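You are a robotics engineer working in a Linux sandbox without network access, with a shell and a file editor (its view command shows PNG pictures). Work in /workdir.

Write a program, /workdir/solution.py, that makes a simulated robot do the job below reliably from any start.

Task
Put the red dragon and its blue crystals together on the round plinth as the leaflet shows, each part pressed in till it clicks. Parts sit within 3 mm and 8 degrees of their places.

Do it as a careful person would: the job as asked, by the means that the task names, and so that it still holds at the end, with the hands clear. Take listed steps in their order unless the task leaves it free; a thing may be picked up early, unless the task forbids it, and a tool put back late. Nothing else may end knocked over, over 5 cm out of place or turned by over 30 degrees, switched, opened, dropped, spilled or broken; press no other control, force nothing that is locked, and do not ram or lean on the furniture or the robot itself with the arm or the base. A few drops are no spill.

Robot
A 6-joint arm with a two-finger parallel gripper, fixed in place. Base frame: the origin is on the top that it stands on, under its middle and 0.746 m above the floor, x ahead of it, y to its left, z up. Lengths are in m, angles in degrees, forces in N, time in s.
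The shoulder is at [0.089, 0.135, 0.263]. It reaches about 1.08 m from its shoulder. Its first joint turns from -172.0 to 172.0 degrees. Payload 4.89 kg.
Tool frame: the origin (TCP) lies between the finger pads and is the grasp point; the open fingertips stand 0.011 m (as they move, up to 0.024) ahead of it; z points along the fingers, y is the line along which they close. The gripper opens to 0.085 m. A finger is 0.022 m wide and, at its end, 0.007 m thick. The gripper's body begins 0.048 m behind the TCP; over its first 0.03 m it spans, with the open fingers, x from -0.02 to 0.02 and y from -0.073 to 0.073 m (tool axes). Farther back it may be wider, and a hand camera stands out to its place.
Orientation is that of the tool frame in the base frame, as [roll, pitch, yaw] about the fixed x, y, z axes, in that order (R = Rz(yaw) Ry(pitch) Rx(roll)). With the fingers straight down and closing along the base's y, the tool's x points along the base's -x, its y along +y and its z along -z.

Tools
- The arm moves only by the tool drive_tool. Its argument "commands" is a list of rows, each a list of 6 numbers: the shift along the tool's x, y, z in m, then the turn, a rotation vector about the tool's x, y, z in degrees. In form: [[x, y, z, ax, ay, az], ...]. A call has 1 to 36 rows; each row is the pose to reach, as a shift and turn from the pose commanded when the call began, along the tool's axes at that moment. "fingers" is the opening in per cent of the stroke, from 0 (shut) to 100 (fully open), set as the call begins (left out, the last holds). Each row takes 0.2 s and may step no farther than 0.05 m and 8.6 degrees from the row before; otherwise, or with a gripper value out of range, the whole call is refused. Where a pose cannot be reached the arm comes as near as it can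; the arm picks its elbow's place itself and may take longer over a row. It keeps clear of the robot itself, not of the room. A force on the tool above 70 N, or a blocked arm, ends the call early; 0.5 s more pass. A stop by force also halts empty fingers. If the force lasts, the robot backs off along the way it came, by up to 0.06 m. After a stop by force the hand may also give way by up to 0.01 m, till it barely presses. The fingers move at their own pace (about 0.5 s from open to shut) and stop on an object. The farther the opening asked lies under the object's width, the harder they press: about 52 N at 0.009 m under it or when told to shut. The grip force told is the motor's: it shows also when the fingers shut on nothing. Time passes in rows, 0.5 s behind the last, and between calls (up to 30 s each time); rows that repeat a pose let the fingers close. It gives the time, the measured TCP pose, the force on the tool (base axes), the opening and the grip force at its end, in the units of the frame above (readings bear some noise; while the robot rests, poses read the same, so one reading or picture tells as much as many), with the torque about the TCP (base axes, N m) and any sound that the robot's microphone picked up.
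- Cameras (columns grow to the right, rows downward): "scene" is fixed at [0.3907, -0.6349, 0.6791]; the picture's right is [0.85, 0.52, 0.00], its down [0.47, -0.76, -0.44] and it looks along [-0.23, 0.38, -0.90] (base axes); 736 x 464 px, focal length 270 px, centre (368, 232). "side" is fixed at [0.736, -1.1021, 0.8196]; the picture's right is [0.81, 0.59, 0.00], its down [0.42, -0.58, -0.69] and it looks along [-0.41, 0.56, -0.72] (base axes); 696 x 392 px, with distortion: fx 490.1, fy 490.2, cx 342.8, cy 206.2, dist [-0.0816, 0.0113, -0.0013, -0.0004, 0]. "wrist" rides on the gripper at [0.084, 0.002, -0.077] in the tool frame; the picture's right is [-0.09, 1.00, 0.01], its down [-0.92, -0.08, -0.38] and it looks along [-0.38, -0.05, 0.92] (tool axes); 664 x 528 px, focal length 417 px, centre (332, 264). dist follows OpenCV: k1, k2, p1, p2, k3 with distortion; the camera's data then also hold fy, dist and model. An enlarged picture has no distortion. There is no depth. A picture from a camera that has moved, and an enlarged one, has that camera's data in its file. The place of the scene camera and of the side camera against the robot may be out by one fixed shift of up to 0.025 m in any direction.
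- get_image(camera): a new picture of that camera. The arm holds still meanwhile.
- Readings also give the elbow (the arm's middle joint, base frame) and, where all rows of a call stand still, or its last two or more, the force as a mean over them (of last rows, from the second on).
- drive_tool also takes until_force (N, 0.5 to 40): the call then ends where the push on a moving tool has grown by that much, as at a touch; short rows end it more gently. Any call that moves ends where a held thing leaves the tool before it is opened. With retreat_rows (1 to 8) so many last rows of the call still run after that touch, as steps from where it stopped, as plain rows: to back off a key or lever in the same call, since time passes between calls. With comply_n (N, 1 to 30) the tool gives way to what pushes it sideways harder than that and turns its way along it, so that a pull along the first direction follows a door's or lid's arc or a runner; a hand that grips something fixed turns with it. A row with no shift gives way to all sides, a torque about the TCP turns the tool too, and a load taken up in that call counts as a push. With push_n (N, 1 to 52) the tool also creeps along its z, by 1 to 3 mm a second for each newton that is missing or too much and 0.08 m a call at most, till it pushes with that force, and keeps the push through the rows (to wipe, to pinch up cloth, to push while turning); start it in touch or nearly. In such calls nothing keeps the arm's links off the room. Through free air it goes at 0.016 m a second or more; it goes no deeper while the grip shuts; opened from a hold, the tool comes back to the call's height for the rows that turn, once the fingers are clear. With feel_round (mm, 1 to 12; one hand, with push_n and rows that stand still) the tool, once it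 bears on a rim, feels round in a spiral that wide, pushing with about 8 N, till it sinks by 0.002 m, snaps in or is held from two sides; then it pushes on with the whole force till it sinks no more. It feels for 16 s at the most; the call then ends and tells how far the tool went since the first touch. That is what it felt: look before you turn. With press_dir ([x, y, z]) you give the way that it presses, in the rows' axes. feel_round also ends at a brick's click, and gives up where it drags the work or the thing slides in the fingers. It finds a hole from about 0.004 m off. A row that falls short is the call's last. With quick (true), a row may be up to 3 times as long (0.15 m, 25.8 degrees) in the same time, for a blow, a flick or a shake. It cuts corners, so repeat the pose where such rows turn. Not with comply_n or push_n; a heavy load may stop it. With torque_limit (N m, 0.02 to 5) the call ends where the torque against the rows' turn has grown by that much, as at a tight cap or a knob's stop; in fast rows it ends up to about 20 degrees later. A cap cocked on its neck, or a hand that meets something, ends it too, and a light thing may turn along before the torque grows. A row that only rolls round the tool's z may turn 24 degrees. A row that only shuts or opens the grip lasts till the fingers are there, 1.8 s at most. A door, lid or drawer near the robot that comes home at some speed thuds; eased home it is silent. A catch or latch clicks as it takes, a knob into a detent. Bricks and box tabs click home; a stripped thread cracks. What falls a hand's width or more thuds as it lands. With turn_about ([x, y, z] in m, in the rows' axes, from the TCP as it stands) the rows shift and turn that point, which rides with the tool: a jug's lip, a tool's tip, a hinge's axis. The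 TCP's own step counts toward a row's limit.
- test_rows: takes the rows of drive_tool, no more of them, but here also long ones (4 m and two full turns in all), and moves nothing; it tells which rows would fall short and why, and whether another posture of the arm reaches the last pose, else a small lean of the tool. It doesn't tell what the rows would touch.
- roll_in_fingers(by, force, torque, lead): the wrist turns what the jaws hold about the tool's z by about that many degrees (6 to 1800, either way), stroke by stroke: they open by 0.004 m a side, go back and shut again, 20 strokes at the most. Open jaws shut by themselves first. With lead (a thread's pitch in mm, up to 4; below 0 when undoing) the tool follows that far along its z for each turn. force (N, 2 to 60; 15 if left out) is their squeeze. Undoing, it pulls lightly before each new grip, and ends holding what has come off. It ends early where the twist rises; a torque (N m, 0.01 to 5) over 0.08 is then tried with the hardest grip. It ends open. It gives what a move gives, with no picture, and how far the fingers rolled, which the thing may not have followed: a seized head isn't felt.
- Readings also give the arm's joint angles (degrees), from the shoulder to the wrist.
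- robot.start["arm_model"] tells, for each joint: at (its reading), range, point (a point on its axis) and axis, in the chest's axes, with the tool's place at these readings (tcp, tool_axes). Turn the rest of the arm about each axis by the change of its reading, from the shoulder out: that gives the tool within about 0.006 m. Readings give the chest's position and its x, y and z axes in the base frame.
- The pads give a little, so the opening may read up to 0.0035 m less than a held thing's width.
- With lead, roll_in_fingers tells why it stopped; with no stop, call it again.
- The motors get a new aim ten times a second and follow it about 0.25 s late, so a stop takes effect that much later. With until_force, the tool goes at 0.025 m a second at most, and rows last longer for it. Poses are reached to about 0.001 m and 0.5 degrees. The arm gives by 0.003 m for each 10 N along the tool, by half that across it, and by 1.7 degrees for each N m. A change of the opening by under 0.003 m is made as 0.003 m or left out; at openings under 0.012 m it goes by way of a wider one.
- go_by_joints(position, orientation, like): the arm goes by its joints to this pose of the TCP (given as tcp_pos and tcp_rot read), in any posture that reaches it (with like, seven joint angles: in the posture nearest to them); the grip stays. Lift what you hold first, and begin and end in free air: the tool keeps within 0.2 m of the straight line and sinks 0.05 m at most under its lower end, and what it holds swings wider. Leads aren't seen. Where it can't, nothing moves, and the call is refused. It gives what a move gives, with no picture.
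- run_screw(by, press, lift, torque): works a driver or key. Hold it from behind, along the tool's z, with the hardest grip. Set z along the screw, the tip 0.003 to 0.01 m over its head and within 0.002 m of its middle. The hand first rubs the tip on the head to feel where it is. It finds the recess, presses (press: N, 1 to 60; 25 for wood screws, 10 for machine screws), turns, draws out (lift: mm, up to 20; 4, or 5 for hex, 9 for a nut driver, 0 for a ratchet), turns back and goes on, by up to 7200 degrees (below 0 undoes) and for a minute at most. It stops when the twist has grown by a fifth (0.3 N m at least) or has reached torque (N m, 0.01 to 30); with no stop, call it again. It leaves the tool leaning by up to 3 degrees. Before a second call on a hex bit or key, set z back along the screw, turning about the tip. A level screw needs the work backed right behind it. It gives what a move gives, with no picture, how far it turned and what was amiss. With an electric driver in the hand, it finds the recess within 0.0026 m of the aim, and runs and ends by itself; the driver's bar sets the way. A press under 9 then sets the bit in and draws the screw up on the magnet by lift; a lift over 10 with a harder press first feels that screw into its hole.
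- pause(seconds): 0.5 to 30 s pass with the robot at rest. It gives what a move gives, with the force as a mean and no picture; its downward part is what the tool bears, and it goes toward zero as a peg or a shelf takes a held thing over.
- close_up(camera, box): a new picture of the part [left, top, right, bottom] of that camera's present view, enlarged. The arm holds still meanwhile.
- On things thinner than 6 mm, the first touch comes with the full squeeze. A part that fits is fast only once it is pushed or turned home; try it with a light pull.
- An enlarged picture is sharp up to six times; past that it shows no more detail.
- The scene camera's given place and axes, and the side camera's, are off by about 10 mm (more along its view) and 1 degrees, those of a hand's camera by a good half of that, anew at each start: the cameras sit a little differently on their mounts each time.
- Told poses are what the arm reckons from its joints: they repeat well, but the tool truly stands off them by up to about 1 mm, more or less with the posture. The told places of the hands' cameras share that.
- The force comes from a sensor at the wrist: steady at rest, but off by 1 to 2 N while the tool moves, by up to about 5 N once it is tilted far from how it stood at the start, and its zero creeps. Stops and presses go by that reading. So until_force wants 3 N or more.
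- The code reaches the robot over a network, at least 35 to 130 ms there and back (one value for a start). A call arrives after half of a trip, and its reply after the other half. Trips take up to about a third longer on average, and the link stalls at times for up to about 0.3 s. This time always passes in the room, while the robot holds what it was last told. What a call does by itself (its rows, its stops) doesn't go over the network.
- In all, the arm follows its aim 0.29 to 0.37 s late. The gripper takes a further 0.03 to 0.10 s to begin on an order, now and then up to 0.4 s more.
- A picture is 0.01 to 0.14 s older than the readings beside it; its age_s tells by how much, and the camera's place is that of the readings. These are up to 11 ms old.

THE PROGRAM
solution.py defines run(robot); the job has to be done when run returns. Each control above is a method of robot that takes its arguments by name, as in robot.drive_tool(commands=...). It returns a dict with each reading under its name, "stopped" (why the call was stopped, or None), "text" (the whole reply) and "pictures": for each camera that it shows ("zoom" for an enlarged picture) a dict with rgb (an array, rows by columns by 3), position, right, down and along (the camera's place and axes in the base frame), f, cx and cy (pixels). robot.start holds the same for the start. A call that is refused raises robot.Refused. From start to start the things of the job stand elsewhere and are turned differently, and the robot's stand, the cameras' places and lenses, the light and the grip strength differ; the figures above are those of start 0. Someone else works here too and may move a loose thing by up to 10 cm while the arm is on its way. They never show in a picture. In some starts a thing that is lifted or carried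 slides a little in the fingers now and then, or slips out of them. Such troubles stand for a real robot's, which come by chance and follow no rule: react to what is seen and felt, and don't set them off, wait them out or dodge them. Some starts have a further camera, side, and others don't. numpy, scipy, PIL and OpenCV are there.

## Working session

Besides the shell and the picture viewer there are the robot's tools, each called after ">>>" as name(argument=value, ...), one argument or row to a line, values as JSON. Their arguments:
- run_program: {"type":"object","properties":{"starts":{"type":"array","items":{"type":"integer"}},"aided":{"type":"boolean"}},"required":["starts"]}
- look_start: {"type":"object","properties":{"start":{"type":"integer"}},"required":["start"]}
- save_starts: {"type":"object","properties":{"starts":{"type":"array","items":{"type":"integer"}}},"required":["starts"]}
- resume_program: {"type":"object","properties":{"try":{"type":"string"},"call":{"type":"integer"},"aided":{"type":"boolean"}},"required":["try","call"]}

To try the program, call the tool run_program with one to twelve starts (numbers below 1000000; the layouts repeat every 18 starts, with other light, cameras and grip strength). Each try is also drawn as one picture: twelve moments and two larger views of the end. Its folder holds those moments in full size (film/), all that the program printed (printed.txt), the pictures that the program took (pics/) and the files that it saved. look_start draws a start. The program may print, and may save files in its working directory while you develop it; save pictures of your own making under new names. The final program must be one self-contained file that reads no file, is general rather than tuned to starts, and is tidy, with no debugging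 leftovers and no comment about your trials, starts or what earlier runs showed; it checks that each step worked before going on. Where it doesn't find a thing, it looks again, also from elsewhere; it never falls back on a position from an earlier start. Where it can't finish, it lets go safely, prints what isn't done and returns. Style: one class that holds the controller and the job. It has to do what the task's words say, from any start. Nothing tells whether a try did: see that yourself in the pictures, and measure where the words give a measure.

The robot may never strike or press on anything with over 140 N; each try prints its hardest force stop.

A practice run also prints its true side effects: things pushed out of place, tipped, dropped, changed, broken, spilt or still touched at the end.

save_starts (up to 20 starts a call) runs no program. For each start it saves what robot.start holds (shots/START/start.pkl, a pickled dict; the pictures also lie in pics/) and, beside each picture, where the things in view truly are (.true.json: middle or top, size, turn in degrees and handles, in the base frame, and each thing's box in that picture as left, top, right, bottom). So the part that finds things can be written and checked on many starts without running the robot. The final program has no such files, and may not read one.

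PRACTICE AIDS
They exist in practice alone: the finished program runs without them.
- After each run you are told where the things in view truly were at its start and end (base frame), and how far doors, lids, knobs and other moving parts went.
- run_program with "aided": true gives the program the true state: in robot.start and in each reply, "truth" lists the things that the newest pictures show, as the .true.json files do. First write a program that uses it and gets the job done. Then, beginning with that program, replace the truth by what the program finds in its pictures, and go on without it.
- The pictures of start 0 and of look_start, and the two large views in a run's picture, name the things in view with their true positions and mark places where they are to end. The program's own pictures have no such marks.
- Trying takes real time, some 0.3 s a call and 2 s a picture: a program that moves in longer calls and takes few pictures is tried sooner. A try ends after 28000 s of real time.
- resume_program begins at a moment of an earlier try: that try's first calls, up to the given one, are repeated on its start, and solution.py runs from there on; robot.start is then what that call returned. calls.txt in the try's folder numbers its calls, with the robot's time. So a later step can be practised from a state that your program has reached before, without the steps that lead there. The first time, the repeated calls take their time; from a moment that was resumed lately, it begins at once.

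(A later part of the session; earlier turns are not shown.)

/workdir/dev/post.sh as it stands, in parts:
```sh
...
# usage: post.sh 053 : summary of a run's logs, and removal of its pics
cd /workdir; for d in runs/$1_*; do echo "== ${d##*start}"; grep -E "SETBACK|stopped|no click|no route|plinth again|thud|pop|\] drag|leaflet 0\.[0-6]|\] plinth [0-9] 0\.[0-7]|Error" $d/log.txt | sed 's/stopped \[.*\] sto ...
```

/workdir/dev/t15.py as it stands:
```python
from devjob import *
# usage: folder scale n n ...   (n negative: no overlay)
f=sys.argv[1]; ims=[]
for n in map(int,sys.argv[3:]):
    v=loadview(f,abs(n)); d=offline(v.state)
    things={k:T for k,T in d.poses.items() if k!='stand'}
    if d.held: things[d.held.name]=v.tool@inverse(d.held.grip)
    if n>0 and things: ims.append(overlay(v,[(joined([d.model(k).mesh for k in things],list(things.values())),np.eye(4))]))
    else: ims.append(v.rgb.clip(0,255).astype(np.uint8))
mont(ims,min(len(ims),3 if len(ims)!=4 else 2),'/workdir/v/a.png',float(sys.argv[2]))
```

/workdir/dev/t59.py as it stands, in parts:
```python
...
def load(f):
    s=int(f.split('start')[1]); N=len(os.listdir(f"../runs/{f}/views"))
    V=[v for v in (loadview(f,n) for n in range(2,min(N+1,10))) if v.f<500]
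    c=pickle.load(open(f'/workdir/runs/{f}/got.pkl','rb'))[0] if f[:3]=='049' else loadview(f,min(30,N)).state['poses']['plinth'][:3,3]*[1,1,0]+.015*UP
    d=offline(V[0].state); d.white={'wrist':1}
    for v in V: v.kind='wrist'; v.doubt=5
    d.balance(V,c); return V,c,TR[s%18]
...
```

View /workdir/v/a.png

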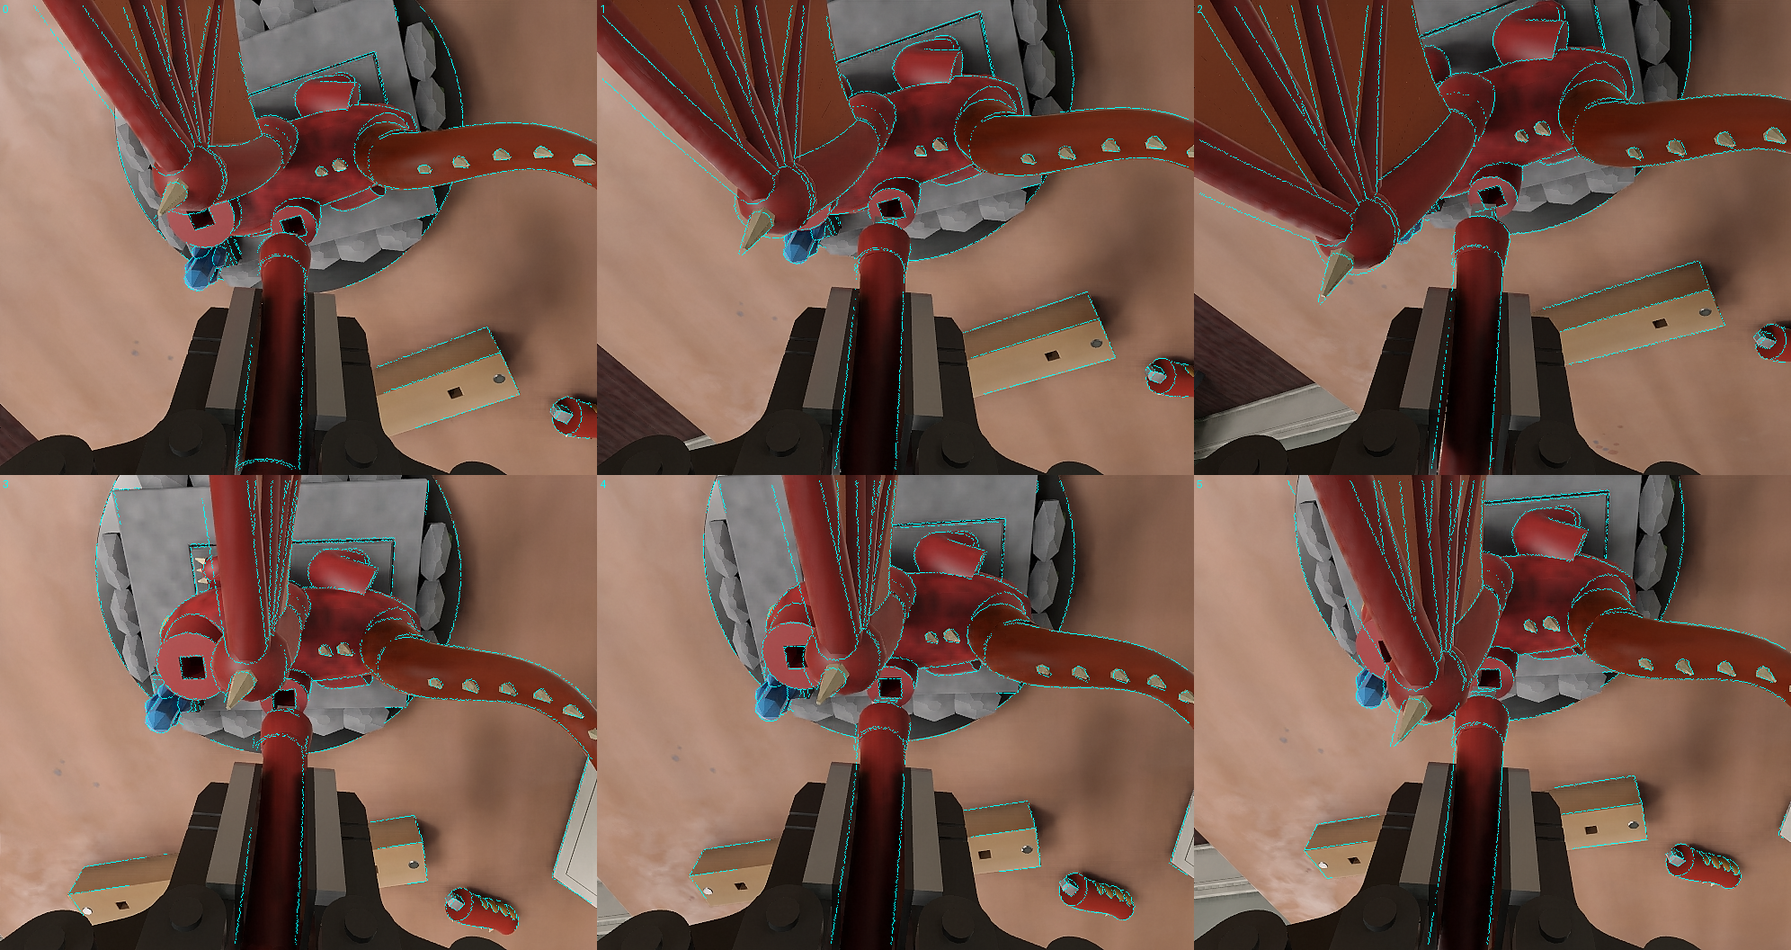

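```bash
cd /workdir/dev; python3 t15.py 053_start313 0.95 96 -96 87 115 -115 86; grep -E "p8[5-8]\]" ../runs/053_start313/log.txt | grep -v press | cut -c1-120; echo; for d in ../runs/05[03]_*; do awk '/checkpoint/{n=$5} /\] grasp/{h=$4} /gripped/{f=1} /in hand/{if(f&&(n=="left"||n=="right")&&h==0)print FILENAME,n,$0; f=0}' $d/log.txt; done | sed 's/..\/runs\///; s/\/log.txt//' | cut -c1-110 | sort -k7 -n | head -60
```

```text
[605s p86] locate right wing 0.84 [0.001 0.165] up [ 0.04 -0.01 1. ]
[605s p86] plan right wing 0.41 ['plinth'] () False
[614s p86] grasp 0 z [-0.26 0. -0.97] tilt 13.0
[614s p87] pregrasp 0.95 [ 0.1 -0.1 0.4]
[618s p87] gripped 12.4 11.77 [-1.7 -2. -0.1]
[620s p88] in hand 0.95 [-0.5 -0.2 0.1] [-1.1 0.9 -0.5] gap 12.4
[626s p88] carried to plinth 0.09 up [-0. 0. 1.] tilt 14.0

053_start318 right [652s p89] in hand 0.57 [-0.1 0. 0. ] [ 0.1 0.3 -1.5] gap 13.7
053_start313 left [1129s p115] in hand 0.64 [-3.7 -0.4 7.3] [ 0.2 -1.4 6.7] gap 12.4
053_start311 right [512s p79] in hand 0.65 [-0.7 0.1 -0.2] [-0.5 1.3 0.1] gap 12.0
053_start308 right [638s p83] in hand 0.67 [-0. 0.1 0.2] [-0.9 0.3 0.6] gap 12.4
050_start302 right [614s p89] in hand 0.69 [-0. 0.1 -0. ] [-0.5 -0.2 -0.4] gap 12.7
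050_start301 right [1117s p120] in hand 0.7 [ 0.2 0.2 -0.2] [-0.4 -0.9 -1.3] gap 14.0
050_start303 left [1136s p143] in hand 0.71 [-0.4 0. 0.3] [0.6 0.7 0.3] gap 13.6
053_start315 right [589s p84] in hand 0.71 [ 0.1 0.1 -0.2] [-0.5 0.3 0. ] gap 14.1
053_start319 right [814s p111] in hand 0.72 [-0.1 0.3 -0.1] [-1. 0.4 0.3] gap 13.9
050_start300 right [715s p108] in hand 0.73 [ 0. 0.2 -0. ] [-0.8 -0.1 -0.6] gap 13.7
050_start305 right [720s p100] in hand 0.73 [-1.5 -0.3 -0.1] [0.1 2.5 0.1] gap 12.9
053_start313 left [692s p96] in hand 0.73 [-2.4 0. 5.4] [ 2.5 -5.5 23.3] gap 12.4
050_start210 right [899s p122] in hand 0.75 [ 0. 0.1 -0. ] [-1. 0.4 -0. ] gap 13.5
050_start309 right [748s p102] in hand 0.75 [-0.2 0.1 -0.3] [-0.8 0.8 0.5] gap 12.4
053_start312 right [548s p76] in hand 0.75 [-0.4 0.1 -0.2] [-1. 0.6 -0.4] gap 14.0
050_start306 right [596s p78] in hand 0.77 [-0.2 -0. 0.1] [-1.2 0.5 -0.2] gap 13.7
053_start312 left [618s p84] in hand 0.77 [0.3 0.3 0.1] [ 0.3 -0.3 0. ] gap 14.0
053_start316 right [600s p82] in hand 0.77 [-1.1 -0.3 -0.6] [-1.1 2.4 -0.2] gap 12.8
053_start320 right [644s p88] in hand 0.8 [-0.1 -0.2 0.1] [-1. 0.4 -0.7] gap 12.9
050_start304 right [519s p75] in hand 0.81 [ 0.2 0.1 -0.1] [-0.1 -0.3 -0.8] gap 13.3
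053_start308 left [713s p91] in hand 0.81 [ 0.1 -0. 0.2] [-0.9 -0.3 -0.3] gap 12.8
050_start208 right [664s p98] in hand 0.82 [-0.8 0.1 -0.3] [-0. 1.6 -0.3] gap 12.8
050_start304 left [591s p83] in hand 0.84 [0.3 0.1 0. ] [-0.3 -0.7 0.1] gap 13.3
053_start313 left [1731s p157] in hand 0.84 [-0. -0. 0.6] [-0.3 0.4 1.3] gap 12.4
053_start311 left [585s p87] in hand 0.87 [0. 0. 0.2] [-0.2 -0.3 0.2] gap 12.4
053_start317 left [818s p113] in hand 0.87 [ 0.5 -0. 0.6] [-0.6 -0.9 0. ] gap 12.8
050_start307 left [672s p93] in hand 0.88 [ 0. -0.2 0.1] [ 0.5 -0.4 0.1] gap 12.3
053_start316 left [669s p90] in hand 0.88 [ 0.4 -0.4 0.2] [-1.1 -1.1 0.1] gap 13.3
053_start319 left [878s p119] in hand 0.88 [ 0.3 -0.4 0.3] [-1.2 -0.4 0.1] gap 13.9
050_start307 right [596s p85] in hand 0.89 [ 0.2 -0.1 0.4] [-0.9 0.5 -0.4] gap 12.0
050_start309 left [809s p110] in hand 0.89 [ 0.3 -0. 0.2] [-0.7 -0.6 0.2] gap 12.4
050_start300 left [780s p116] in hand 0.9 [ 0.4 0.1 -0.1] [-0.9 -0.4 -0.4] gap 13.7
050_start305 left [792s p108] in hand 0.9 [-0.1 -0.2 0.5] [-0.9 -0.5 0.2] gap 13.3
053_start310 right [697s p95] in hand 0.9 [-0.2 -0.1 0. ] [-1. 0.6 -0.1] gap 12.3
053_start315 left [669s p94] in hand 0.9 [ 0.3 -0.1 0.1] [-1.2 -0.6 0.1] gap 14.1
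050_start306 left [659s p86] in hand 0.91 [ 0.5 -0.4 0.4] [-0.5 -0.3 -0. ] gap 13.7
050_start210 left [976s p130] in hand 0.92 [ 0.3 0.1 -0.2] [ 0.2 -0.5 -0.2] gap 13.5
053_start310 left [780s p103] in hand 0.92 [ 0. 0.3 -0.4] [-0.8 -0.8 -0.1] gap 12.9
053_start314 left [854s p108] in hand 0.93 [-0.2 -0.2 -0.1] [-0.3 -0.4 -0.1] gap 14.0
053_start317 right [750s p105] in hand 0.93 [-0.4 -0.1 0.2] [-1. 0.7 -0.2] gap 12.4
050_start208 left [736s p106] in hand 0.94 [ 0.4 -0.3 0.4] [-1.2 -0.8 -0. ] gap 13.1
050_start303 right [648s p87] in hand 0.94 [-0.3 -0.1 0.4] [ 0.4 -0. -0.4] gap 13.3
053_start318 left [730s p97] in hand 0.94 [ 0.3 -0. -0. ] [-1.1 -0.6 -0.4] gap 13.7
053_start320 left [709s p96] in hand 0.94 [0.2 0.2 0.4] [-1.1 -0.6 0.1] gap 12.9
053_start313 right [620s p88] in hand 0.95 [-0.5 -0.2 0.1] [-1.1 0.9 -0.5] gap 12.4
050_start301 left [1190s p128] in hand 0.96 [ 0.6 -0.3 0.4] [-1.6 -0.1 -0.5] gap 14.0
050_start302 left [680s p97] in hand 0.96 [-0. -0.1 0.3] [-0.9 -0.3 -0.1] gap 12.7
053_start314 right [691s p93] in hand 0.97 [-0.4 -0.2 0.3] [-1.3 0.6 -0. ] gap 13.6
```

View /workdir/v/a.png

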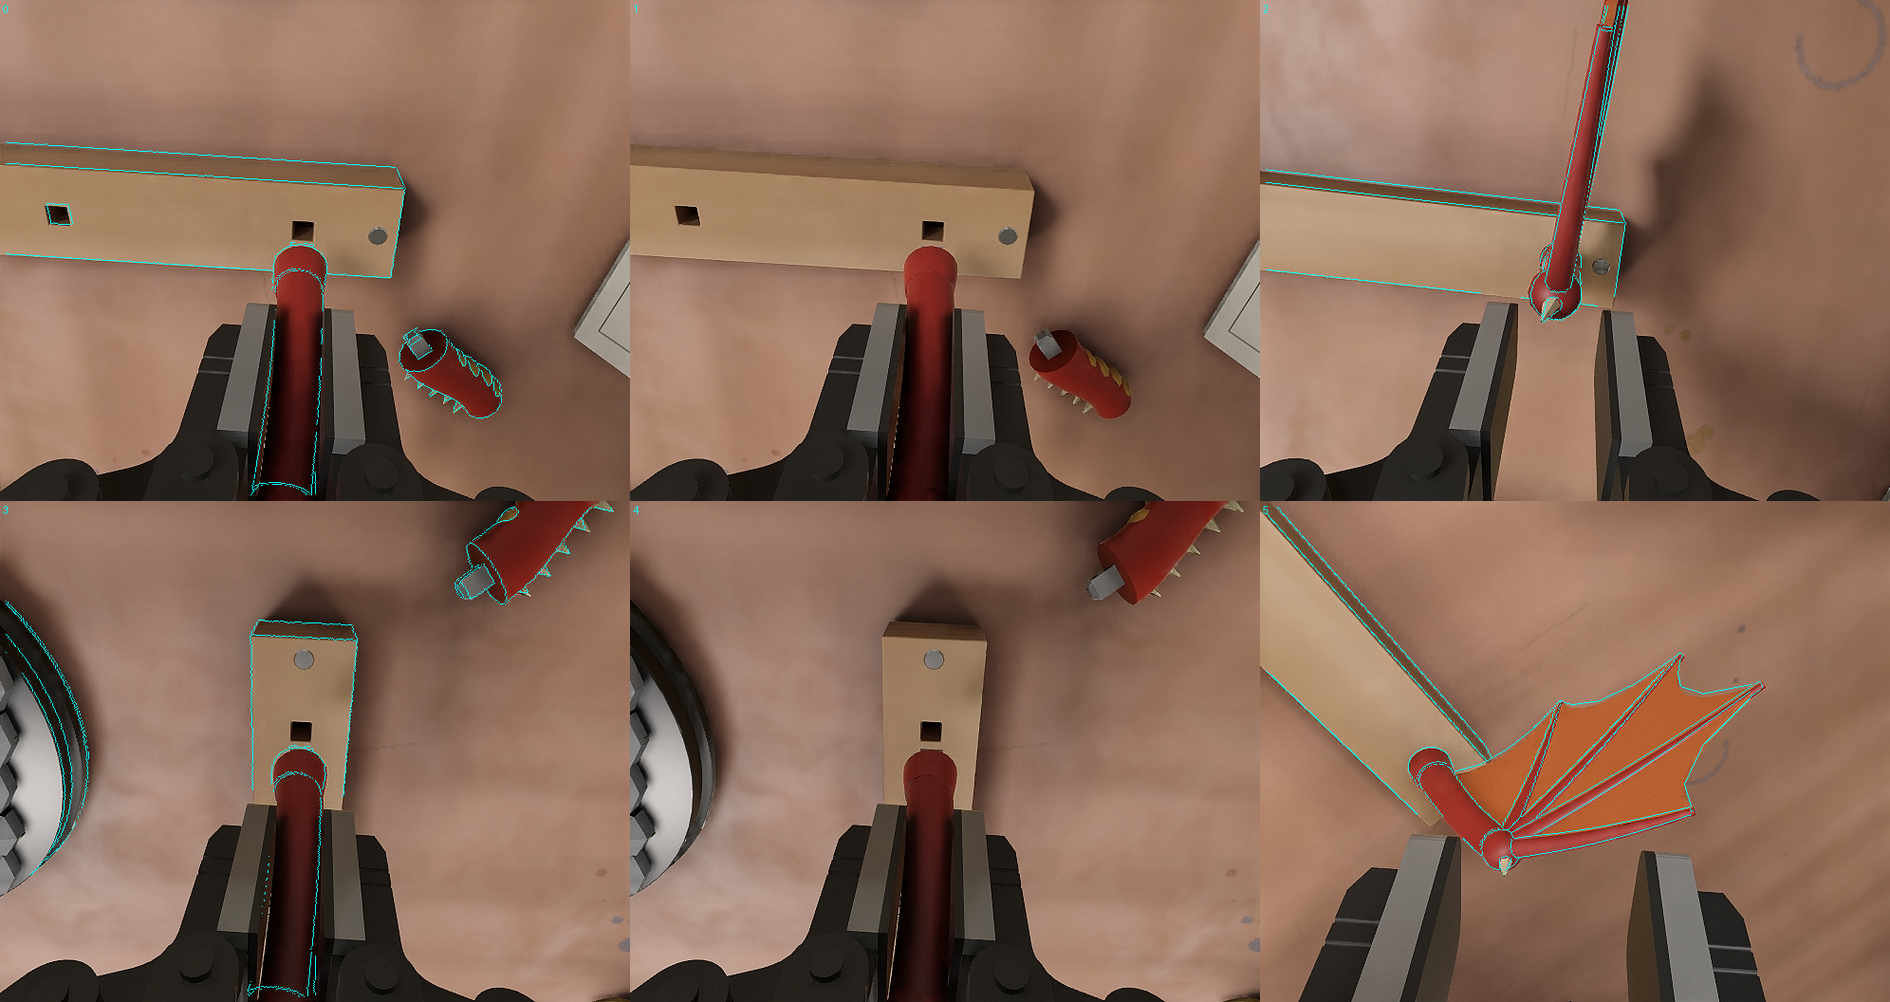

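```bash
cd /workdir && ls && wc -l src/* && cat src/z_job.py
```

```text
__pycache__
dev
mont.py
pics
runs
shots
solution.py
src
start0
v
    83 src/a_geometry.py
   133 src/b_shapes.py
   111 src/c_mesh.py
   116 src/d_edges.py
   119 src/e_search.py
    63 src/f_calibrate.py
    84 src/g_arm.py
   167 src/h_room.py
   138 src/i_grasp.py
   107 src/j_survey.py
   851 src/z_job.py
  1972 total
# ---------------------------------------------------------------- the controller and the job

SURE = 0.56
PRESS = 55


class Setback(Exception):
    """A step went wrong; a new look and a new try may mend it."""


class DragonBuilder:
    """Finds the kit with the hand camera, then mounts the parts in the leaflet's order."""

    def __init__(self, robot):
        self.robot, self.rng = robot, np.random.default_rng(3)
        self.held, self.clicks = None, 0
        self.read(robot.start)
        self.lens = view_of(robot.start["pictures"]["wrist"])
        self.camera = inverse(self.tool) @ self.lens.told
        self.camera_error, self.white = np.zeros(6), {"wrist": 1, "zoom": 1}
        self.scale, self.sizes, self.table = 1.0, {"stand": 1.0}, 0.0
        self.poses, self.last_seen, self.on_table = {"stand": np.eye(4)}, {}, []
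        self.mounted, self.pressed = [], []
        self.failures = {name: [] for name in SEATS}

    # ------------------------------------------------------------ moving

    def read(self, reply):
        self.tool = pose(Rotation.from_euler("xyz", reply["tcp_rot"], degrees=True).as_matrix(), reply["tcp_pos"])
        self.gap = round(float(np.clip(reply["finger_gap"], 0, OPEN)), 4)
        self.force, self.touched = np.array(reply["wrist_force"]), bool(reply.get("stopped"))
        sounds = " ".join(line for line in reply["text"].split("\n") if "heard" in line)
        self.clicks += sounds.count("snap") - sounds.count("pop")
        if self.held and (self.gap < 1.2 * MM or reply["gripper_force"] < 3):
            name = self.held.name
            self.last_seen[name], self.held = np.r_[self.tool[:2, 3], self.table], None
            raise Setback(f"the {name} slipped out of the fingers")

    def drive(self, poses, gap=None, **options):
        """Drive through tool poses; tells whether the arm went all the way."""
        if gap is not None:
            options["fingers"] = float(np.clip(100 * gap / OPEN, 0, 100))
        for k in range(0, len(poses), 20):
            steps = [inverse(self.tool) @ T for T in poses[k:k + 20]]
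            reply = self.robot.drive_tool(commands=[np.r_[T[:3, 3], turn_of(T)].tolist() for T in steps], **options)
            self.note(reply, options)  #DEV
            self.read(reply)
            if self.touched or "out of reach" in reply["text"]:
                return False
        return True

    def glide(self, T, step=0.015, **options):
        return self.drive(straight(self.tool, T, step), **options)

    def set_fingers(self, gap):
        self.drive([self.tool] * 3, gap)

    def model(self, name):
        return model_of(name, self.sizes.get(name, self.scale))

    def racks(self):
        return [rack for rack in RACKS if rack in self.poses]

    def table_middle(self):
        return moved(self.poses["leaflet"], [0, -0.33, 0])

    def missing(self):
        return [name for name in SEATS if name not in self.poses and not (self.held and self.held.name == name)]

    def room(self, without=()):
        """All that the arm has to keep clear of.

        Unseen things may reach up to floor, and a held part is carried behind edge, over the table."""
        things = tuple((name, self.sizes.get(name, self.scale), tuple(T.ravel())) for name, T in self.poses.items()
                       if name not in without)
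        room = Record(cloud=cloud_around(things), table=self.table - MM, floor=0.3, wall=shift([0, 9, 0]), edge=-9)
        if "leaflet" in self.poses:
            room.floor = 0.14 if set(WINGS) & set(self.missing()) else 0.06
            room.wall = self.poses["leaflet"] @ shift([0, 0.12, 0])
        for rack in self.racks():
            room.wall[:3, :3] = self.poses[rack][:3, :3]
            room.edge = self.poses[rack][:3, 3] @ room.wall[:3, 1] - 0.24 if self.held else room.edge
        return room

    def load(self, *gaps):
        """Balls that fill the hand, as it is and at further openings, and what it holds."""
        balls = [hand_balls(gap) for gap in {round(gap, 3) for gap in (self.gap,) + gaps}]
        if self.held:
            points = moved(inverse(self.held.grip), thinned(self.model(self.held.name).skin, 7 * MM))
            balls.append(np.c_[points, np.full(len(points), 3 * MM)])
        return np.concatenate(balls)

    def travel(self, goal, gap=None, gentle=0.0):
        """Go to a pose round everything known, by feel for a last gentle stretch; tells whether there was a way."""
        trip = self.room(), self.tool, goal, self.load(self.gap if gap is None else gap), self.rng
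        sweeps = route(*trip) or route(*trip) or route(*trip)
        if sweeps is None:
            self.log("no route", joints_at(self.tool).round(), joints_at(goal).round())  #DEV
            return False
        for T in sweeps:
            rows = T[:0:-3][::-1]
            far = np.flatnonzero(length((rows - goal)[:, :3, 3]) >= gentle).max(initial=-1) + 1
            if not (self.drive(rows[:far], gap) and self.drive(rows[far:], gap, until_force=10)):
                touched = self.touched
                self.glide(T[max(0, length((T - self.tool).reshape(-1, 16)).argmin() - 3)])
                if touched:
                    raise Setback("the hand met something on its way")
                return False
        return self.glide(goal)

    # ------------------------------------------------------------ looking

    def look(self, centre=None, radius=None):
        """A picture from the hand camera, enlarged around a place if one is given."""
        if centre is None:
            kind, reply = "wrist", self.robot.get_image(camera="wrist")
        else:
            seen, size = moved(inverse(self.tool @ self.camera), centre), np.array(self.lens.rgb.shape[1::-1])
            half = size * np.clip(radius * self.lens.f / max(seen[2], 0.03) / size[1], 1 / 12, 1 / 2)
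            middle = np.clip(to_pixels(self.lens, seen), half, size - half)
            box = np.round(np.r_[middle - half, middle + half]).astype(int).tolist()
            kind, reply = "zoom", self.robot.close_up(camera="wrist", box=box)
        view = view_of(reply["pictures"][kind])
        view.kind, view.tool, view.gap = kind, view.told @ inverse(self.camera), self.gap
        self.keep(view)  #DEV
        view.rgb *= self.white[kind]
        view.pose = nudged(view.told, self.camera_error)
        return self.covered([view], self.poses)[0]

    def covered(self, views, sought=()):
        """Mark in views what the hand and the known things hide, but for the things sought."""
        for view in views:
            things = {name: T for name, T in self.poses.items() if name != "stand"}
            if self.held:
                things[self.held.name] = view.tool @ inverse(self.held.grip)
            names = [name for name in things if name not in sought]
            mesh = joined([hand_mesh(view.gap, slice(5))] + [self.model(name).mesh for name in names],
                          [view.tool] + [things[name] for name in names])
            shown, near = render(view, mesh, np.eye(4))
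            view.cover = cv2.dilate(near.astype(np.float32), np.ones((3, 3)))
            view.colours = np.where(shown >= 0, mesh.colours[mesh.patches[shown]], NOTHING)
        return views

    def aimed_at(self, centre, roll, lean, distance, aside=(0, 0)):
        """The tool pose from which the camera has a place in view, in its middle or aside of that."""
        yaw = heading(centre - SHOULDER) + 166 - roll
        T = turn(UP * yaw) @ turn([lean[1], lean[0], 0]) @ turn([180, 0, 0])
        return shift(centre - moved(T @ self.camera, distance * np.r_[aside, 1])) @ T

    def roomy(self, T):
        room = self.room()
        return T[clearance(room, T, self.load(OPEN), 0.03, room.floor) > 0.018]

    def look_round(self, centre, radius, distance=0.24, sought=()):
        """Visit poses that show a place from ever new sides, with nothing in between, and a wing not edge on."""
        T = np.array([self.aimed_at(centre, roll, (forward, sideways), far) for roll in range(-160, 161, 20)
                      for forward in (-25, 0, 20) for sideways in (-20, 0, 20) for far in (distance, distance + 0.1)])
        T = self.roomy(T)
        sights, tree = (T @ self.camera)[:, :3, 3] - centre, self.room(sought).cloud.tree
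        lines = centre + unit(sights)[:, None, None] * np.arange(0.01, 0.2, 0.006)[:, None, None] \
            + directions(12) * radius * 0.5
        hidden = (tree.query(lines, distance_upper_bound=4 * MM)[0] < 1).any(1).mean(1)
        costs = 6 * hidden + 10 * length(sights) + (angle(sights, UP) / 45) ** 2
        if len(sought) == 1 and sought[0] in WINGS:
            costs += 2 * np.exp(-(unit(sights) @ self.poses[sought[0]][:3, 1] / 0.4) ** 2)
        while np.isfinite(costs).any():
            best = np.argmin(costs + length(joints_at(T) - joints_at(self.tool)) / 150)
            costs[best] = np.inf
            if self.travel(T[best]):
                costs += np.maximum(55 - angle(sights, sights[best]), 0) / 8
                yield

    def views_of(self, centre, radius, count, sought=()):
        return [self.look(centre, radius) for _ in islice(self.look_round(centre, radius, sought=sought), count)]

    def look_from_high(self, centre, roll, lean=0):
        """A wide picture from above everything on the table, or None where the arm can't get."""
        T = level([*centre[:2], 0.36], heading(centre - SHOULDER) + 166 - roll) @ turn([0, lean, 0]) @ turn([180, 0, 0])
        return self.look() if joint_room(joints_at(T)) > 0 and self.travel(T, OPEN) else None

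    # ------------------------------------------------------------ finding the kit

    def slide_to(self, place):
        poses = straight(self.tool, pose(self.tool[:3, :3], place), 0.03)
        self.drive(list(takewhile(lambda T: joint_room(joints_at(T)) > -3, poses)))

    def get_over_plinth(self):
        """Rise, swing clear of the stand's pole and go over the plinth; yields the rough places where it may be."""
        spots = [spot_plinth(view_of(picture), np.array([0.35, 0, 0.015]), 0.95)
                 for picture in self.robot.start["pictures"].values()]
        places = [spot.place for spot in sorted(spots, key=lambda spot: -spot.score) if spot.score > 0.12]
        places += [moved(turn(UP * yaw, SHOULDER), [0.62, 0, 0.015]) for yaw in (0, -35, 35, -70, 70)]
        self.slide_to(np.maximum(self.tool[:3, 3], [-9, -9, 0.36]))
        pan = joints_at(self.tool)[0]
        if not -100 < pan < 80:
            self.drive([turn(UP * k, SHOULDER) @ self.tool for k in np.linspace(0, np.clip(pan, -100, 80) - pan, 30)])
        self.slide_to(np.r_[self.tool[:2, 3], 0.36])
        self.slide_to(np.r_[places[0][:2], 0.36])
        for place in places:
            view = self.look_from_high(place, 45 * np.sign(joints_at(self.tool)[5]))
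            if view:
                spot = spot_plinth(view, place, 0.5)
                self.log("plinth spot", place, spot.place, spot.score)  #DEV
                if spot.score > 0.1:
                    yield spot.place

    def survey(self):
        """Find the leaflet and the plinth, calibrate the hand camera on the plinth, and find every part."""
        for centre in self.get_over_plinth():
            self.poses = {"stand": np.eye(4)}
            way = np.sign(joints_at(self.tool)[5])
            around = [self.look_from_high(centre, way * roll, lean) for roll in (135, 45, -45, -135) for lean in (0, 22)]
            wide, around = list(filter(None, around[::2])), list(filter(None, around))
            if len(wide) < 2:
                continue
            self.balance(around, centre)
            if self.find_leaflet(around, centre * [1, 1, 0], 5) and self.calibrate(centre, around):
                self.find_leaflet(self.covered(around, ["leaflet"]), self.poses["plinth"][:3, 3], 0.5)
                self.find_missing(wide)
                return True
        raise Setback("the plinth and the leaflet weren't found")

    def balance(self, views, centre):
        """Make the stone of the plinth grey, in these views and in later ones of their kind."""
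        stone = [project(view, centre + directions(300)[None] * [0.045, 0.045, 0]) for view in views]
        colour = np.median(np.concatenate([sample(view.rgb, at)[within(view, at)] for view, at in zip(views, stone)]), 0) + 1
        self.white[views[0].kind] *= colour.mean() / colour
        for view in views:
            view.rgb *= colour.mean() / colour

    def find_leaflet(self, views, plinth, doubt):
        for view in views:
            view.doubt = doubt
        fit = fit_leaflet(views, plinth)
        self.log("leaflet", fit.share, fit.pose[:3, 3], fit.size)  #DEV
        if fit.share > 0.5:
            self.poses["leaflet"], self.sizes["leaflet"] = fit.pose, fit.size
        return fit.share > 0.5

    def calibrate(self, centre, wide):
        """Look at the plinth from many sides: that gives the camera's true seat, the plinth and the kit's size."""
        shots = ((-140, 0, 0.3, (0, 0)), (-100, 0, 0.3, (0.42, 0)), (-60, 25, 0.3, (0, -0.3)),
                 (-20, -10, 0.3, (-0.42, 0)), (20, 15, 0.33, (0, 0)), (60, -20, 0.28, (0.42, -0.2)),
                 (100, 5, 0.3, (-0.42, -0.2)), (140, -10, 0.27, (0, 0)))
        for _ in range(2):
            views = []
            for roll, lean, distance, aside in shots[::-1 if joints_at(self.tool)[5] > 0 else 1]:
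                T = self.roomy(np.array([self.aimed_at(centre, roll, (lean + (12 - lean) * k, 0), distance + 0.1 * k,
                                                       np.multiply(aside, 1 - k * k)) for k in np.linspace(0, 1, 9)]))
                if len(T) and self.travel(T[0]):
                    views.append(self.look(centre, 0.115))
            if len(views) < 4:
                return False
            self.camera_error, points = camera_error(views, centre)
            for view in views + wide:
                view.pose = nudged(view.told, self.camera_error)
            centre = np.median([spot_plinth(view, centre, 0.2).place for view in views + wide], 0)
            top = np.median(np.r_[points[length(points - centre) < 0.06, 2], 0.022])
            fit = fit_plinth(views[3:] + views[:3], mesh_of(SOLIDS["plinth"]), np.r_[centre[:2], top - 0.0255],
                             (0.93, 1.0), 4)
            self.log("plinth", len(views), fit.share, fit.pose[:3, 3], fit.size, top, self.camera_error, "spot", centre)  #DEV
            if fit.share > 0.62:
                self.poses["plinth"], self.scale, self.table = fit.pose, fit.size, fit.pose[2, 3]
                self.balance(views, centre)
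                return True
< truncated lines 289-601 >
...slid or turned to between the pads."""
        T = self.held_pose()
        for slid, far in ((0.7, 5), (4, 10), (2, 15)):
            yield refine(views, pinned, T, (8, 6, 4, 3, 2, 1.2, 0.8, 0.5), [slid] * 3 + [6] * 3)
            turns = Rotation.from_matrix(T[:3, :3]) * Rotation.from_rotvec(self.rng.normal(size=(300, 3)) * 0.25)
            yield search(views, shape, moved(T, shape.heart), 0.002, turns=turns, count=4)
            for way in np.radians(range(0, 360, 45)):
                start = shift(self.tool[:3, :3] @ [np.cos(way), 0, np.sin(way)] * far * MM) @ T
                yield refine(views, pinned, start, (4, 3, 2, 1.2, 0.8, 0.5), [2] * 3 + [6] * 3)

    def check_held(self):
        """See how the part sits in the fingers; a big change has to fit clearly better. Returns the view."""
        name, T = self.held.name, self.held_pose()
        shape = shape_of(name, self.scale)
        pinned = Record(mesh=shape.mesh, middle=self.pinch())
        views = self.covered([self.look(moved(T, shape.middle), shape.radius + 0.012)], [name])
        near = Record(share=-1)
        for degrees in np.r_[[0 * UP], 2 * np.eye(3), -2 * np.eye(3), 4 * directions(8)]:
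            if near.share < 0.86:
                other = refine(views, pinned, T @ turn(degrees, pinned.middle), (2, 2, 1.2, 0.8, 0.5), [0.7] * 3 + [3] * 3)
                near = other if other.share > near.share + 0.06 else near
        fit = near
        for other in self.slid_fits(views, shape, pinned) if near.share < 0.72 else ():
            if other.share > max(near.share + 0.1, fit.share, 0.55) and other.support > 1.2 * near.support:
                fit = other
            if fit.share > 0.8:
                break
        E = inverse(T) @ fit.pose  #DEV
        self.log("in hand", fit.share, (E[:3, 3] / MM).round(1), turn_of(E).round(1), "gap", self.gap / MM)  #DEV
        if fit.share > 0.45:
            self.held.grip = inverse(fit.pose) @ self.tool
        return views[0]

    def lift(self):
        """Raise the held part a little, the way that is most clear.

        Held near its middle, it gets a light grip, since a hard one flings a part that slips."""
        if self.gap > 7.5 * MM and length(self.pinch() - shape_of(self.held.name, self.scale).heart) < 0.027:
            self.set_fingers(self.gap - 3.5 * MM)
        ways = np.r_[[UP], directions(60)[:14]]
        room, load = self.room(), self.load()
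        clear = sum(clearance(room, np.array([shift(way * far) @ self.tool for way in ways]), load, 6 * MM)
                    for far in (0.008, 0.016, 0.025))
        upright = self.held_pose()[2, 2] > 0.98
        self.glide(shift(0.025 * ways[0 if upright else np.argmax(clear + 0.01 * ways[:, 2])]) @ self.tool, 0.005)

    def carry(self, places):
        """Take the held part to just over the best place that it can be put in with this grip."""
        room, held = self.room(), self.held
        best_fee = min(place.fee for place in places if place.goal)
        costs = np.array([place.fee - best_fee if place.goal and held.grasp.final else place.left for place in places])
        misses = sum(place.misses for place in places)
        costs = costs.clip(0, 60) + [3 * (place.misses + misses * (place.depth > 0)) + hold_costs(
            room, shift(2 * MM * UP) @ place.pose, held.grip[None], np.array([held.grasp.width]), True)[0] for place in places]
        for k in np.argsort(costs)[:8]:
            over = shift(UP * (places[k].depth + 0.012)) @ places[k].pose
            if costs[k] < np.inf and self.travel(over @ held.grip, gentle=0.03):
                self.log("carried to", places[k].on, costs[k], "up", places[k].pose[2, :3].round(2), "tilt", angle(self.tool[:3, 2], -UP).round())  #DEV
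                return places[k]
        raise Setback(f"there is no place for the {held.name} in this grip")

    def aim(self, place, view):
        """Correct a place by what the view from just over it shows."""
        T, mouth = self.poses[place.on], place.pose[:3, 3]
        if place.on == "plinth":
            names, shape = ["plinth"] + self.mounted, self.dragon(mouth)
        else:
            names, shape = [place.on], Record(mesh=self.model(place.on).mesh, middle=moved(inverse(T), mouth))
        fit = refine(self.covered([view], names), shape, T, doubt=(0.8, 0.8, 0.4, 0.05, 0.05, 0.3))
        self.log("aim", fit.share, ((moved(fit.pose, shape.middle) - mouth) / MM).round(1), turn_of(inverse(T) @ fit.pose)[2])  #DEV
        if fit.share > 0.4:
            place.pose = fit.pose @ inverse(T) @ place.pose
        elif place.on == "plinth" and fit.share:
            self.find_plinth_again()
            return np.less(apart(T, self.poses["plinth"]), (2 * MM, 1)).all()
        return True

    def all_clicked(self):
        return self.clicks > len(self.mounted)

    def press(self, place, force, rest):
        """Press the held part down till it clicks or bears the force, then ease off; tells whether it went in.

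        On the rim of a hole it slides round in a spiral, turning to and fro. It gives way before it levers anything loose."""
        k = np.linspace(0, 1, 121)
        twist = {"body": 0.8, "crystal": 3}.get(self.held.name, 7) * k * np.sin(21 * k)
        spiral = np.c_[2.6 * k ** 0.5 * np.cos(41 * k ** 0.5), 2.6 * k ** 0.5 * np.sin(41 * k ** 0.5), 0 * k, twist]
        rim, borne = place.depth / MM - 1.8, 0
        for _ in range(80):
            push, (*aside, height) = self.force - rest, (self.held_pose() - place.pose)[:3, 3] / MM
            inside = not place.depth or height < 0.47 * place.depth / MM
            rim = max(rim, height) if push[2] > 2.5 else rim
            wanted = force if inside else min(force, 4.5 + 3.7 * max(rim - height, 0) ** 1.3)
            bears, high = push[2] > 0.75 * wanted, place.depth and height > 2.5
            self.log("   press", len(spiral), (moved(inverse(place.pose), self.held_pose()[:3, 3]) / MM).round(1), (push @ place.pose[:3, :3]).round(1))  #DEV
            borne += inside and bears
            if borne > (10 if high else 2) or self.all_clicked() or max(-height, length(aside)) > 4 or len(spiral) < 4:
                break
            sideways = unit(push[:2] + 1e-6) * np.clip((length(push[:2]) - 3 * bool(bears and high)) / 6, 0, 0.8)
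            steps = np.r_[sideways, np.clip((push[2] - wanted) / 5, -1.5, 1), 0][None]
            if bears and high:
                steps, spiral = steps + (spiral[1:4] - spiral[0]) * [1, 1, 1, height > rim - 1.5], spiral[3:]
            self.drive([shift(step[:3] * MM) @ turn(step[3] * UP, self.held_pose()[:3, 3]) @ self.tool for step in steps])
        for _ in range(6):
            push = self.force - rest
            if length(push) < 3.5:
                break
            self.drive([shift(np.clip(push / [8, 8, 5], -6, 6) * MM) @ self.tool])
        if borne and force == PRESS:
            self.pressed.append(self.held.name)
        return self.all_clicked() or not place.depth or inside and height > -4

    def lower(self, place):
        """Set the held part down or into its hole; tells whether it is there."""
        T, home = place.pose @ self.held.grip, place.on == "plinth" and self.held.grasp.final
        for rise in (6 * MM, 3 * MM):
            self.glide(shift(UP * (place.depth + rise)) @ T)
        rest = self.force
        self.glide(shift(-2 * MM * UP) @ T, 0.001, until_force=3.5)
        inside = self.press(place, PRESS if home else 9 if place.depth else 3, rest)
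        if self.all_clicked() or not (inside and place.depth):
            return inside
        self.check_held()
        error = inverse(place.pose) @ self.held_pose()
        self.log("in hole", (error[:3, 3] / MM).round(1), turn_of(error).round(1))  #DEV
        return length(error[:2, 3]) < 3 * MM and error[2, 3] < 0.55 * place.depth and angle(error[:3, 2], UP) < 12

    def put(self, places):
        """Put the held part in the best of its places, and tell which that was."""
        self.lift()
        for _ in range(7):
            self.check_held()
            place, grip = self.carry(places), self.held.grip
            self.set_fingers(0)
            view = self.check_held()
            if place.on != "table" and not self.aim(place, view):
                places = self.places_for(self.held.name, self.room())
            elif np.less(apart(grip, self.held.grip), (3 * MM, 4)).all():
                if self.lower(place):
                    return place
                place.misses += 1
            self.lift()
        raise Setback(f"the {self.held.name} didn't go into its hole")

    def release(self):
        held, T = self.held, self.held_pose()
        self.poses[held.name], self.held = T, None
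        self.set_fingers(max(self.gap, held.grasp.width) + PLAY)
        self.glide(self.tool @ shift(-STAND_OFF * UP), 0.008)

    def put_back(self, T):
        """Set the held part down where it lay or, if there is no way there, on what is below."""
        with suppress(Setback):
            self.travel(shift(0.02 * UP) @ T @ self.held.grip, gentle=0.03)
        if self.held:
            self.glide(shift(-0.3 * UP) @ self.tool, 0.003, until_force=4)
            self.release()

    def drag(self, name):
        """Set the shut fingertips on a lying part that can't be gripped where it is, and draw it into the open."""
        T = self.poses[name]
        for hand, way in self.plan_drags(name)[:12] if T[2, 2] < 0.95 else ():
            if self.travel(shift(0.02 * UP) @ hand, 0, 0.03):
                self.glide(shift(-8 * MM * UP) @ hand, 0.002, until_force=4)
                self.log("drag", way, "touch", (self.tool - hand)[2, 3] / MM, self.force, "tilt", angle(self.tool[:3, 2], -UP).round())  #DEV
                self.drive([self.tool] * 5 + straight(self.tool, shift(way) @ self.tool, length(way) / 14),
                           push_n=6, press_dir=(-self.tool[2, :3]).tolist())
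                self.log("dragged", (self.tool - hand)[:3, 3] / MM, self.force)  #DEV
                self.poses[name] = shift((self.tool - hand)[:3, 3] * [1, 1, 0]) @ T
                self.glide(shift(0.02 * UP) @ self.tool)
                return
        raise Setback(f"there is no way to take the {name} to its seat")

    def transfer(self, name, grasps, places):
        """Take a part one step on its way; the hand ends empty."""
        start, seated = self.poses[name], self.in_seat(name, (3 if name in self.pressed else 8) * MM)
        self.pick(name, grasps)
        try:
            if seated and self.held.grasp.final:
                self.press(places[0], PRESS, self.force)
            elif self.put(places).on != "table":
                self.failures[name].pop()
            self.release()
        finally:
            if self.held:
                self.put_back(start)

    # ------------------------------------------------------------ the job

    def check_plinth(self, views, place):
        """Note how the plinth stands after a part was pushed into it."""
        fit = refine(self.covered(views, ["plinth"] + self.mounted), self.dragon(place), self.poses["plinth"],
                     (6, 4, 3, 2, 1.2, 0.8, 0.5), (3, 3, 0.2, 0.02, 0.02, 2))
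        self.log("plinth after", fit.share, ((fit.pose - self.poses["plinth"])[:3, 3] / MM).round(1))  #DEV
        if fit.share > 0.5:
            self.set_plinth(fit.pose)
        else:
            self.find_plinth_again()

    def press_others_again(self):
        """Press the mounted parts once more, till the one that has popped loose clicks."""
        for name in self.mounted:
            grasps, places = self.plan(name)
            firm = [grasp for grasp in grasps if grasp.final]
            if firm and not self.all_clicked():
                with suppress(Setback):
                    self.transfer(name, firm, places)

    def keep_in_reach(self, name):
        """Move a part away from the plinth if the growing dragon would bar the way to it."""
        centre = self.poses["plinth"][:3, 3]
        if name in self.poses and length(self.poses[name][:3, 3] - centre) < 0.25:
            later = self.cost_with(name, {other: self.seat_of(other) for other in takewhile(name.__ne__, SEATS)})
            if later > 30 and later > self.cost_with(name, {}) + 8 and self.locate(name):
                self.transfer(name, *self.plan(name, keep_out=np.r_[centre, 0.14][None]))

    def advance(self, name):
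        """Look how a part lies and take it one step on; tells whether it has clicked and sits in its place."""
        if name in self.poses and not self.all_clicked():
            self.check_around(self.poses[name][:3, 3], name)
        views = self.locate(name)
        if not views:
            raise Setback(f"the {name} wasn't found")
        if self.all_clicked() or apart(self.poses[name], self.seat_of(name))[0] < 0.015:
            self.check_plinth(views, self.poses[name][:3, 3])
            E = inverse(self.seat_of(name)) @ self.poses[name]  #DEV
            self.log("SEATED", name, self.clicks, (E[:3, 3] / MM).round(1), turn_of(E).round(1))  #DEV
        if self.in_seat(name, 3 * MM) and (self.all_clicked() or self.pressed.count(name) > 1):
            if not self.all_clicked():
                self.press_others_again()
            if not self.all_clicked():
                print(f"The {name} sits in its place, but no click was heard.")
            self.mounted.append(name)
            self.clicks = len(self.mounted)
            self.set_plinth(self.poses["plinth"])
            return True
        self.clicks = min(self.clicks, len(self.mounted))
        if move := self.next_move(name):
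            self.transfer(*move)
        else:
            self.drag(name)
        return False

    def keep_trying(self, tries, step, *things):
        """Repeat a step till it succeeds, or fails again and again in the same way."""
        troubles = ["a part didn't click home"]
        while tries and troubles[-6:].count(troubles[-1]) < 6:
            tries -= 1
            try:
                if step(*things):
                    return
            except (Setback, self.robot.Refused) as setback:
                self.log("SETBACK", setback)  #DEV
                troubles.append(str(setback))
        raise Setback(troubles[-1])

    def run(self):
        try:
            self.keep_trying(3, self.survey)
            for name in SEATS:
                self.checkpoint(name)  #DEV
                self.keep_trying(16, self.advance, name)
                for later in ("neck", "head") if name == "body" else ():
                    with suppress(Setback):
                        self.keep_in_reach(later)
            print("The dragon and its crystals are in their places.")
        except Setback as trouble:
            print(f"Stopped: {trouble}. Not mounted: {', '.join(name for name in SEATS if name not in self.mounted)}.")
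        with suppress(Setback):
            self.travel(shift(0.08 * UP) @ self.tool)


def run(robot):
    DragonBuilder(robot).run()
```

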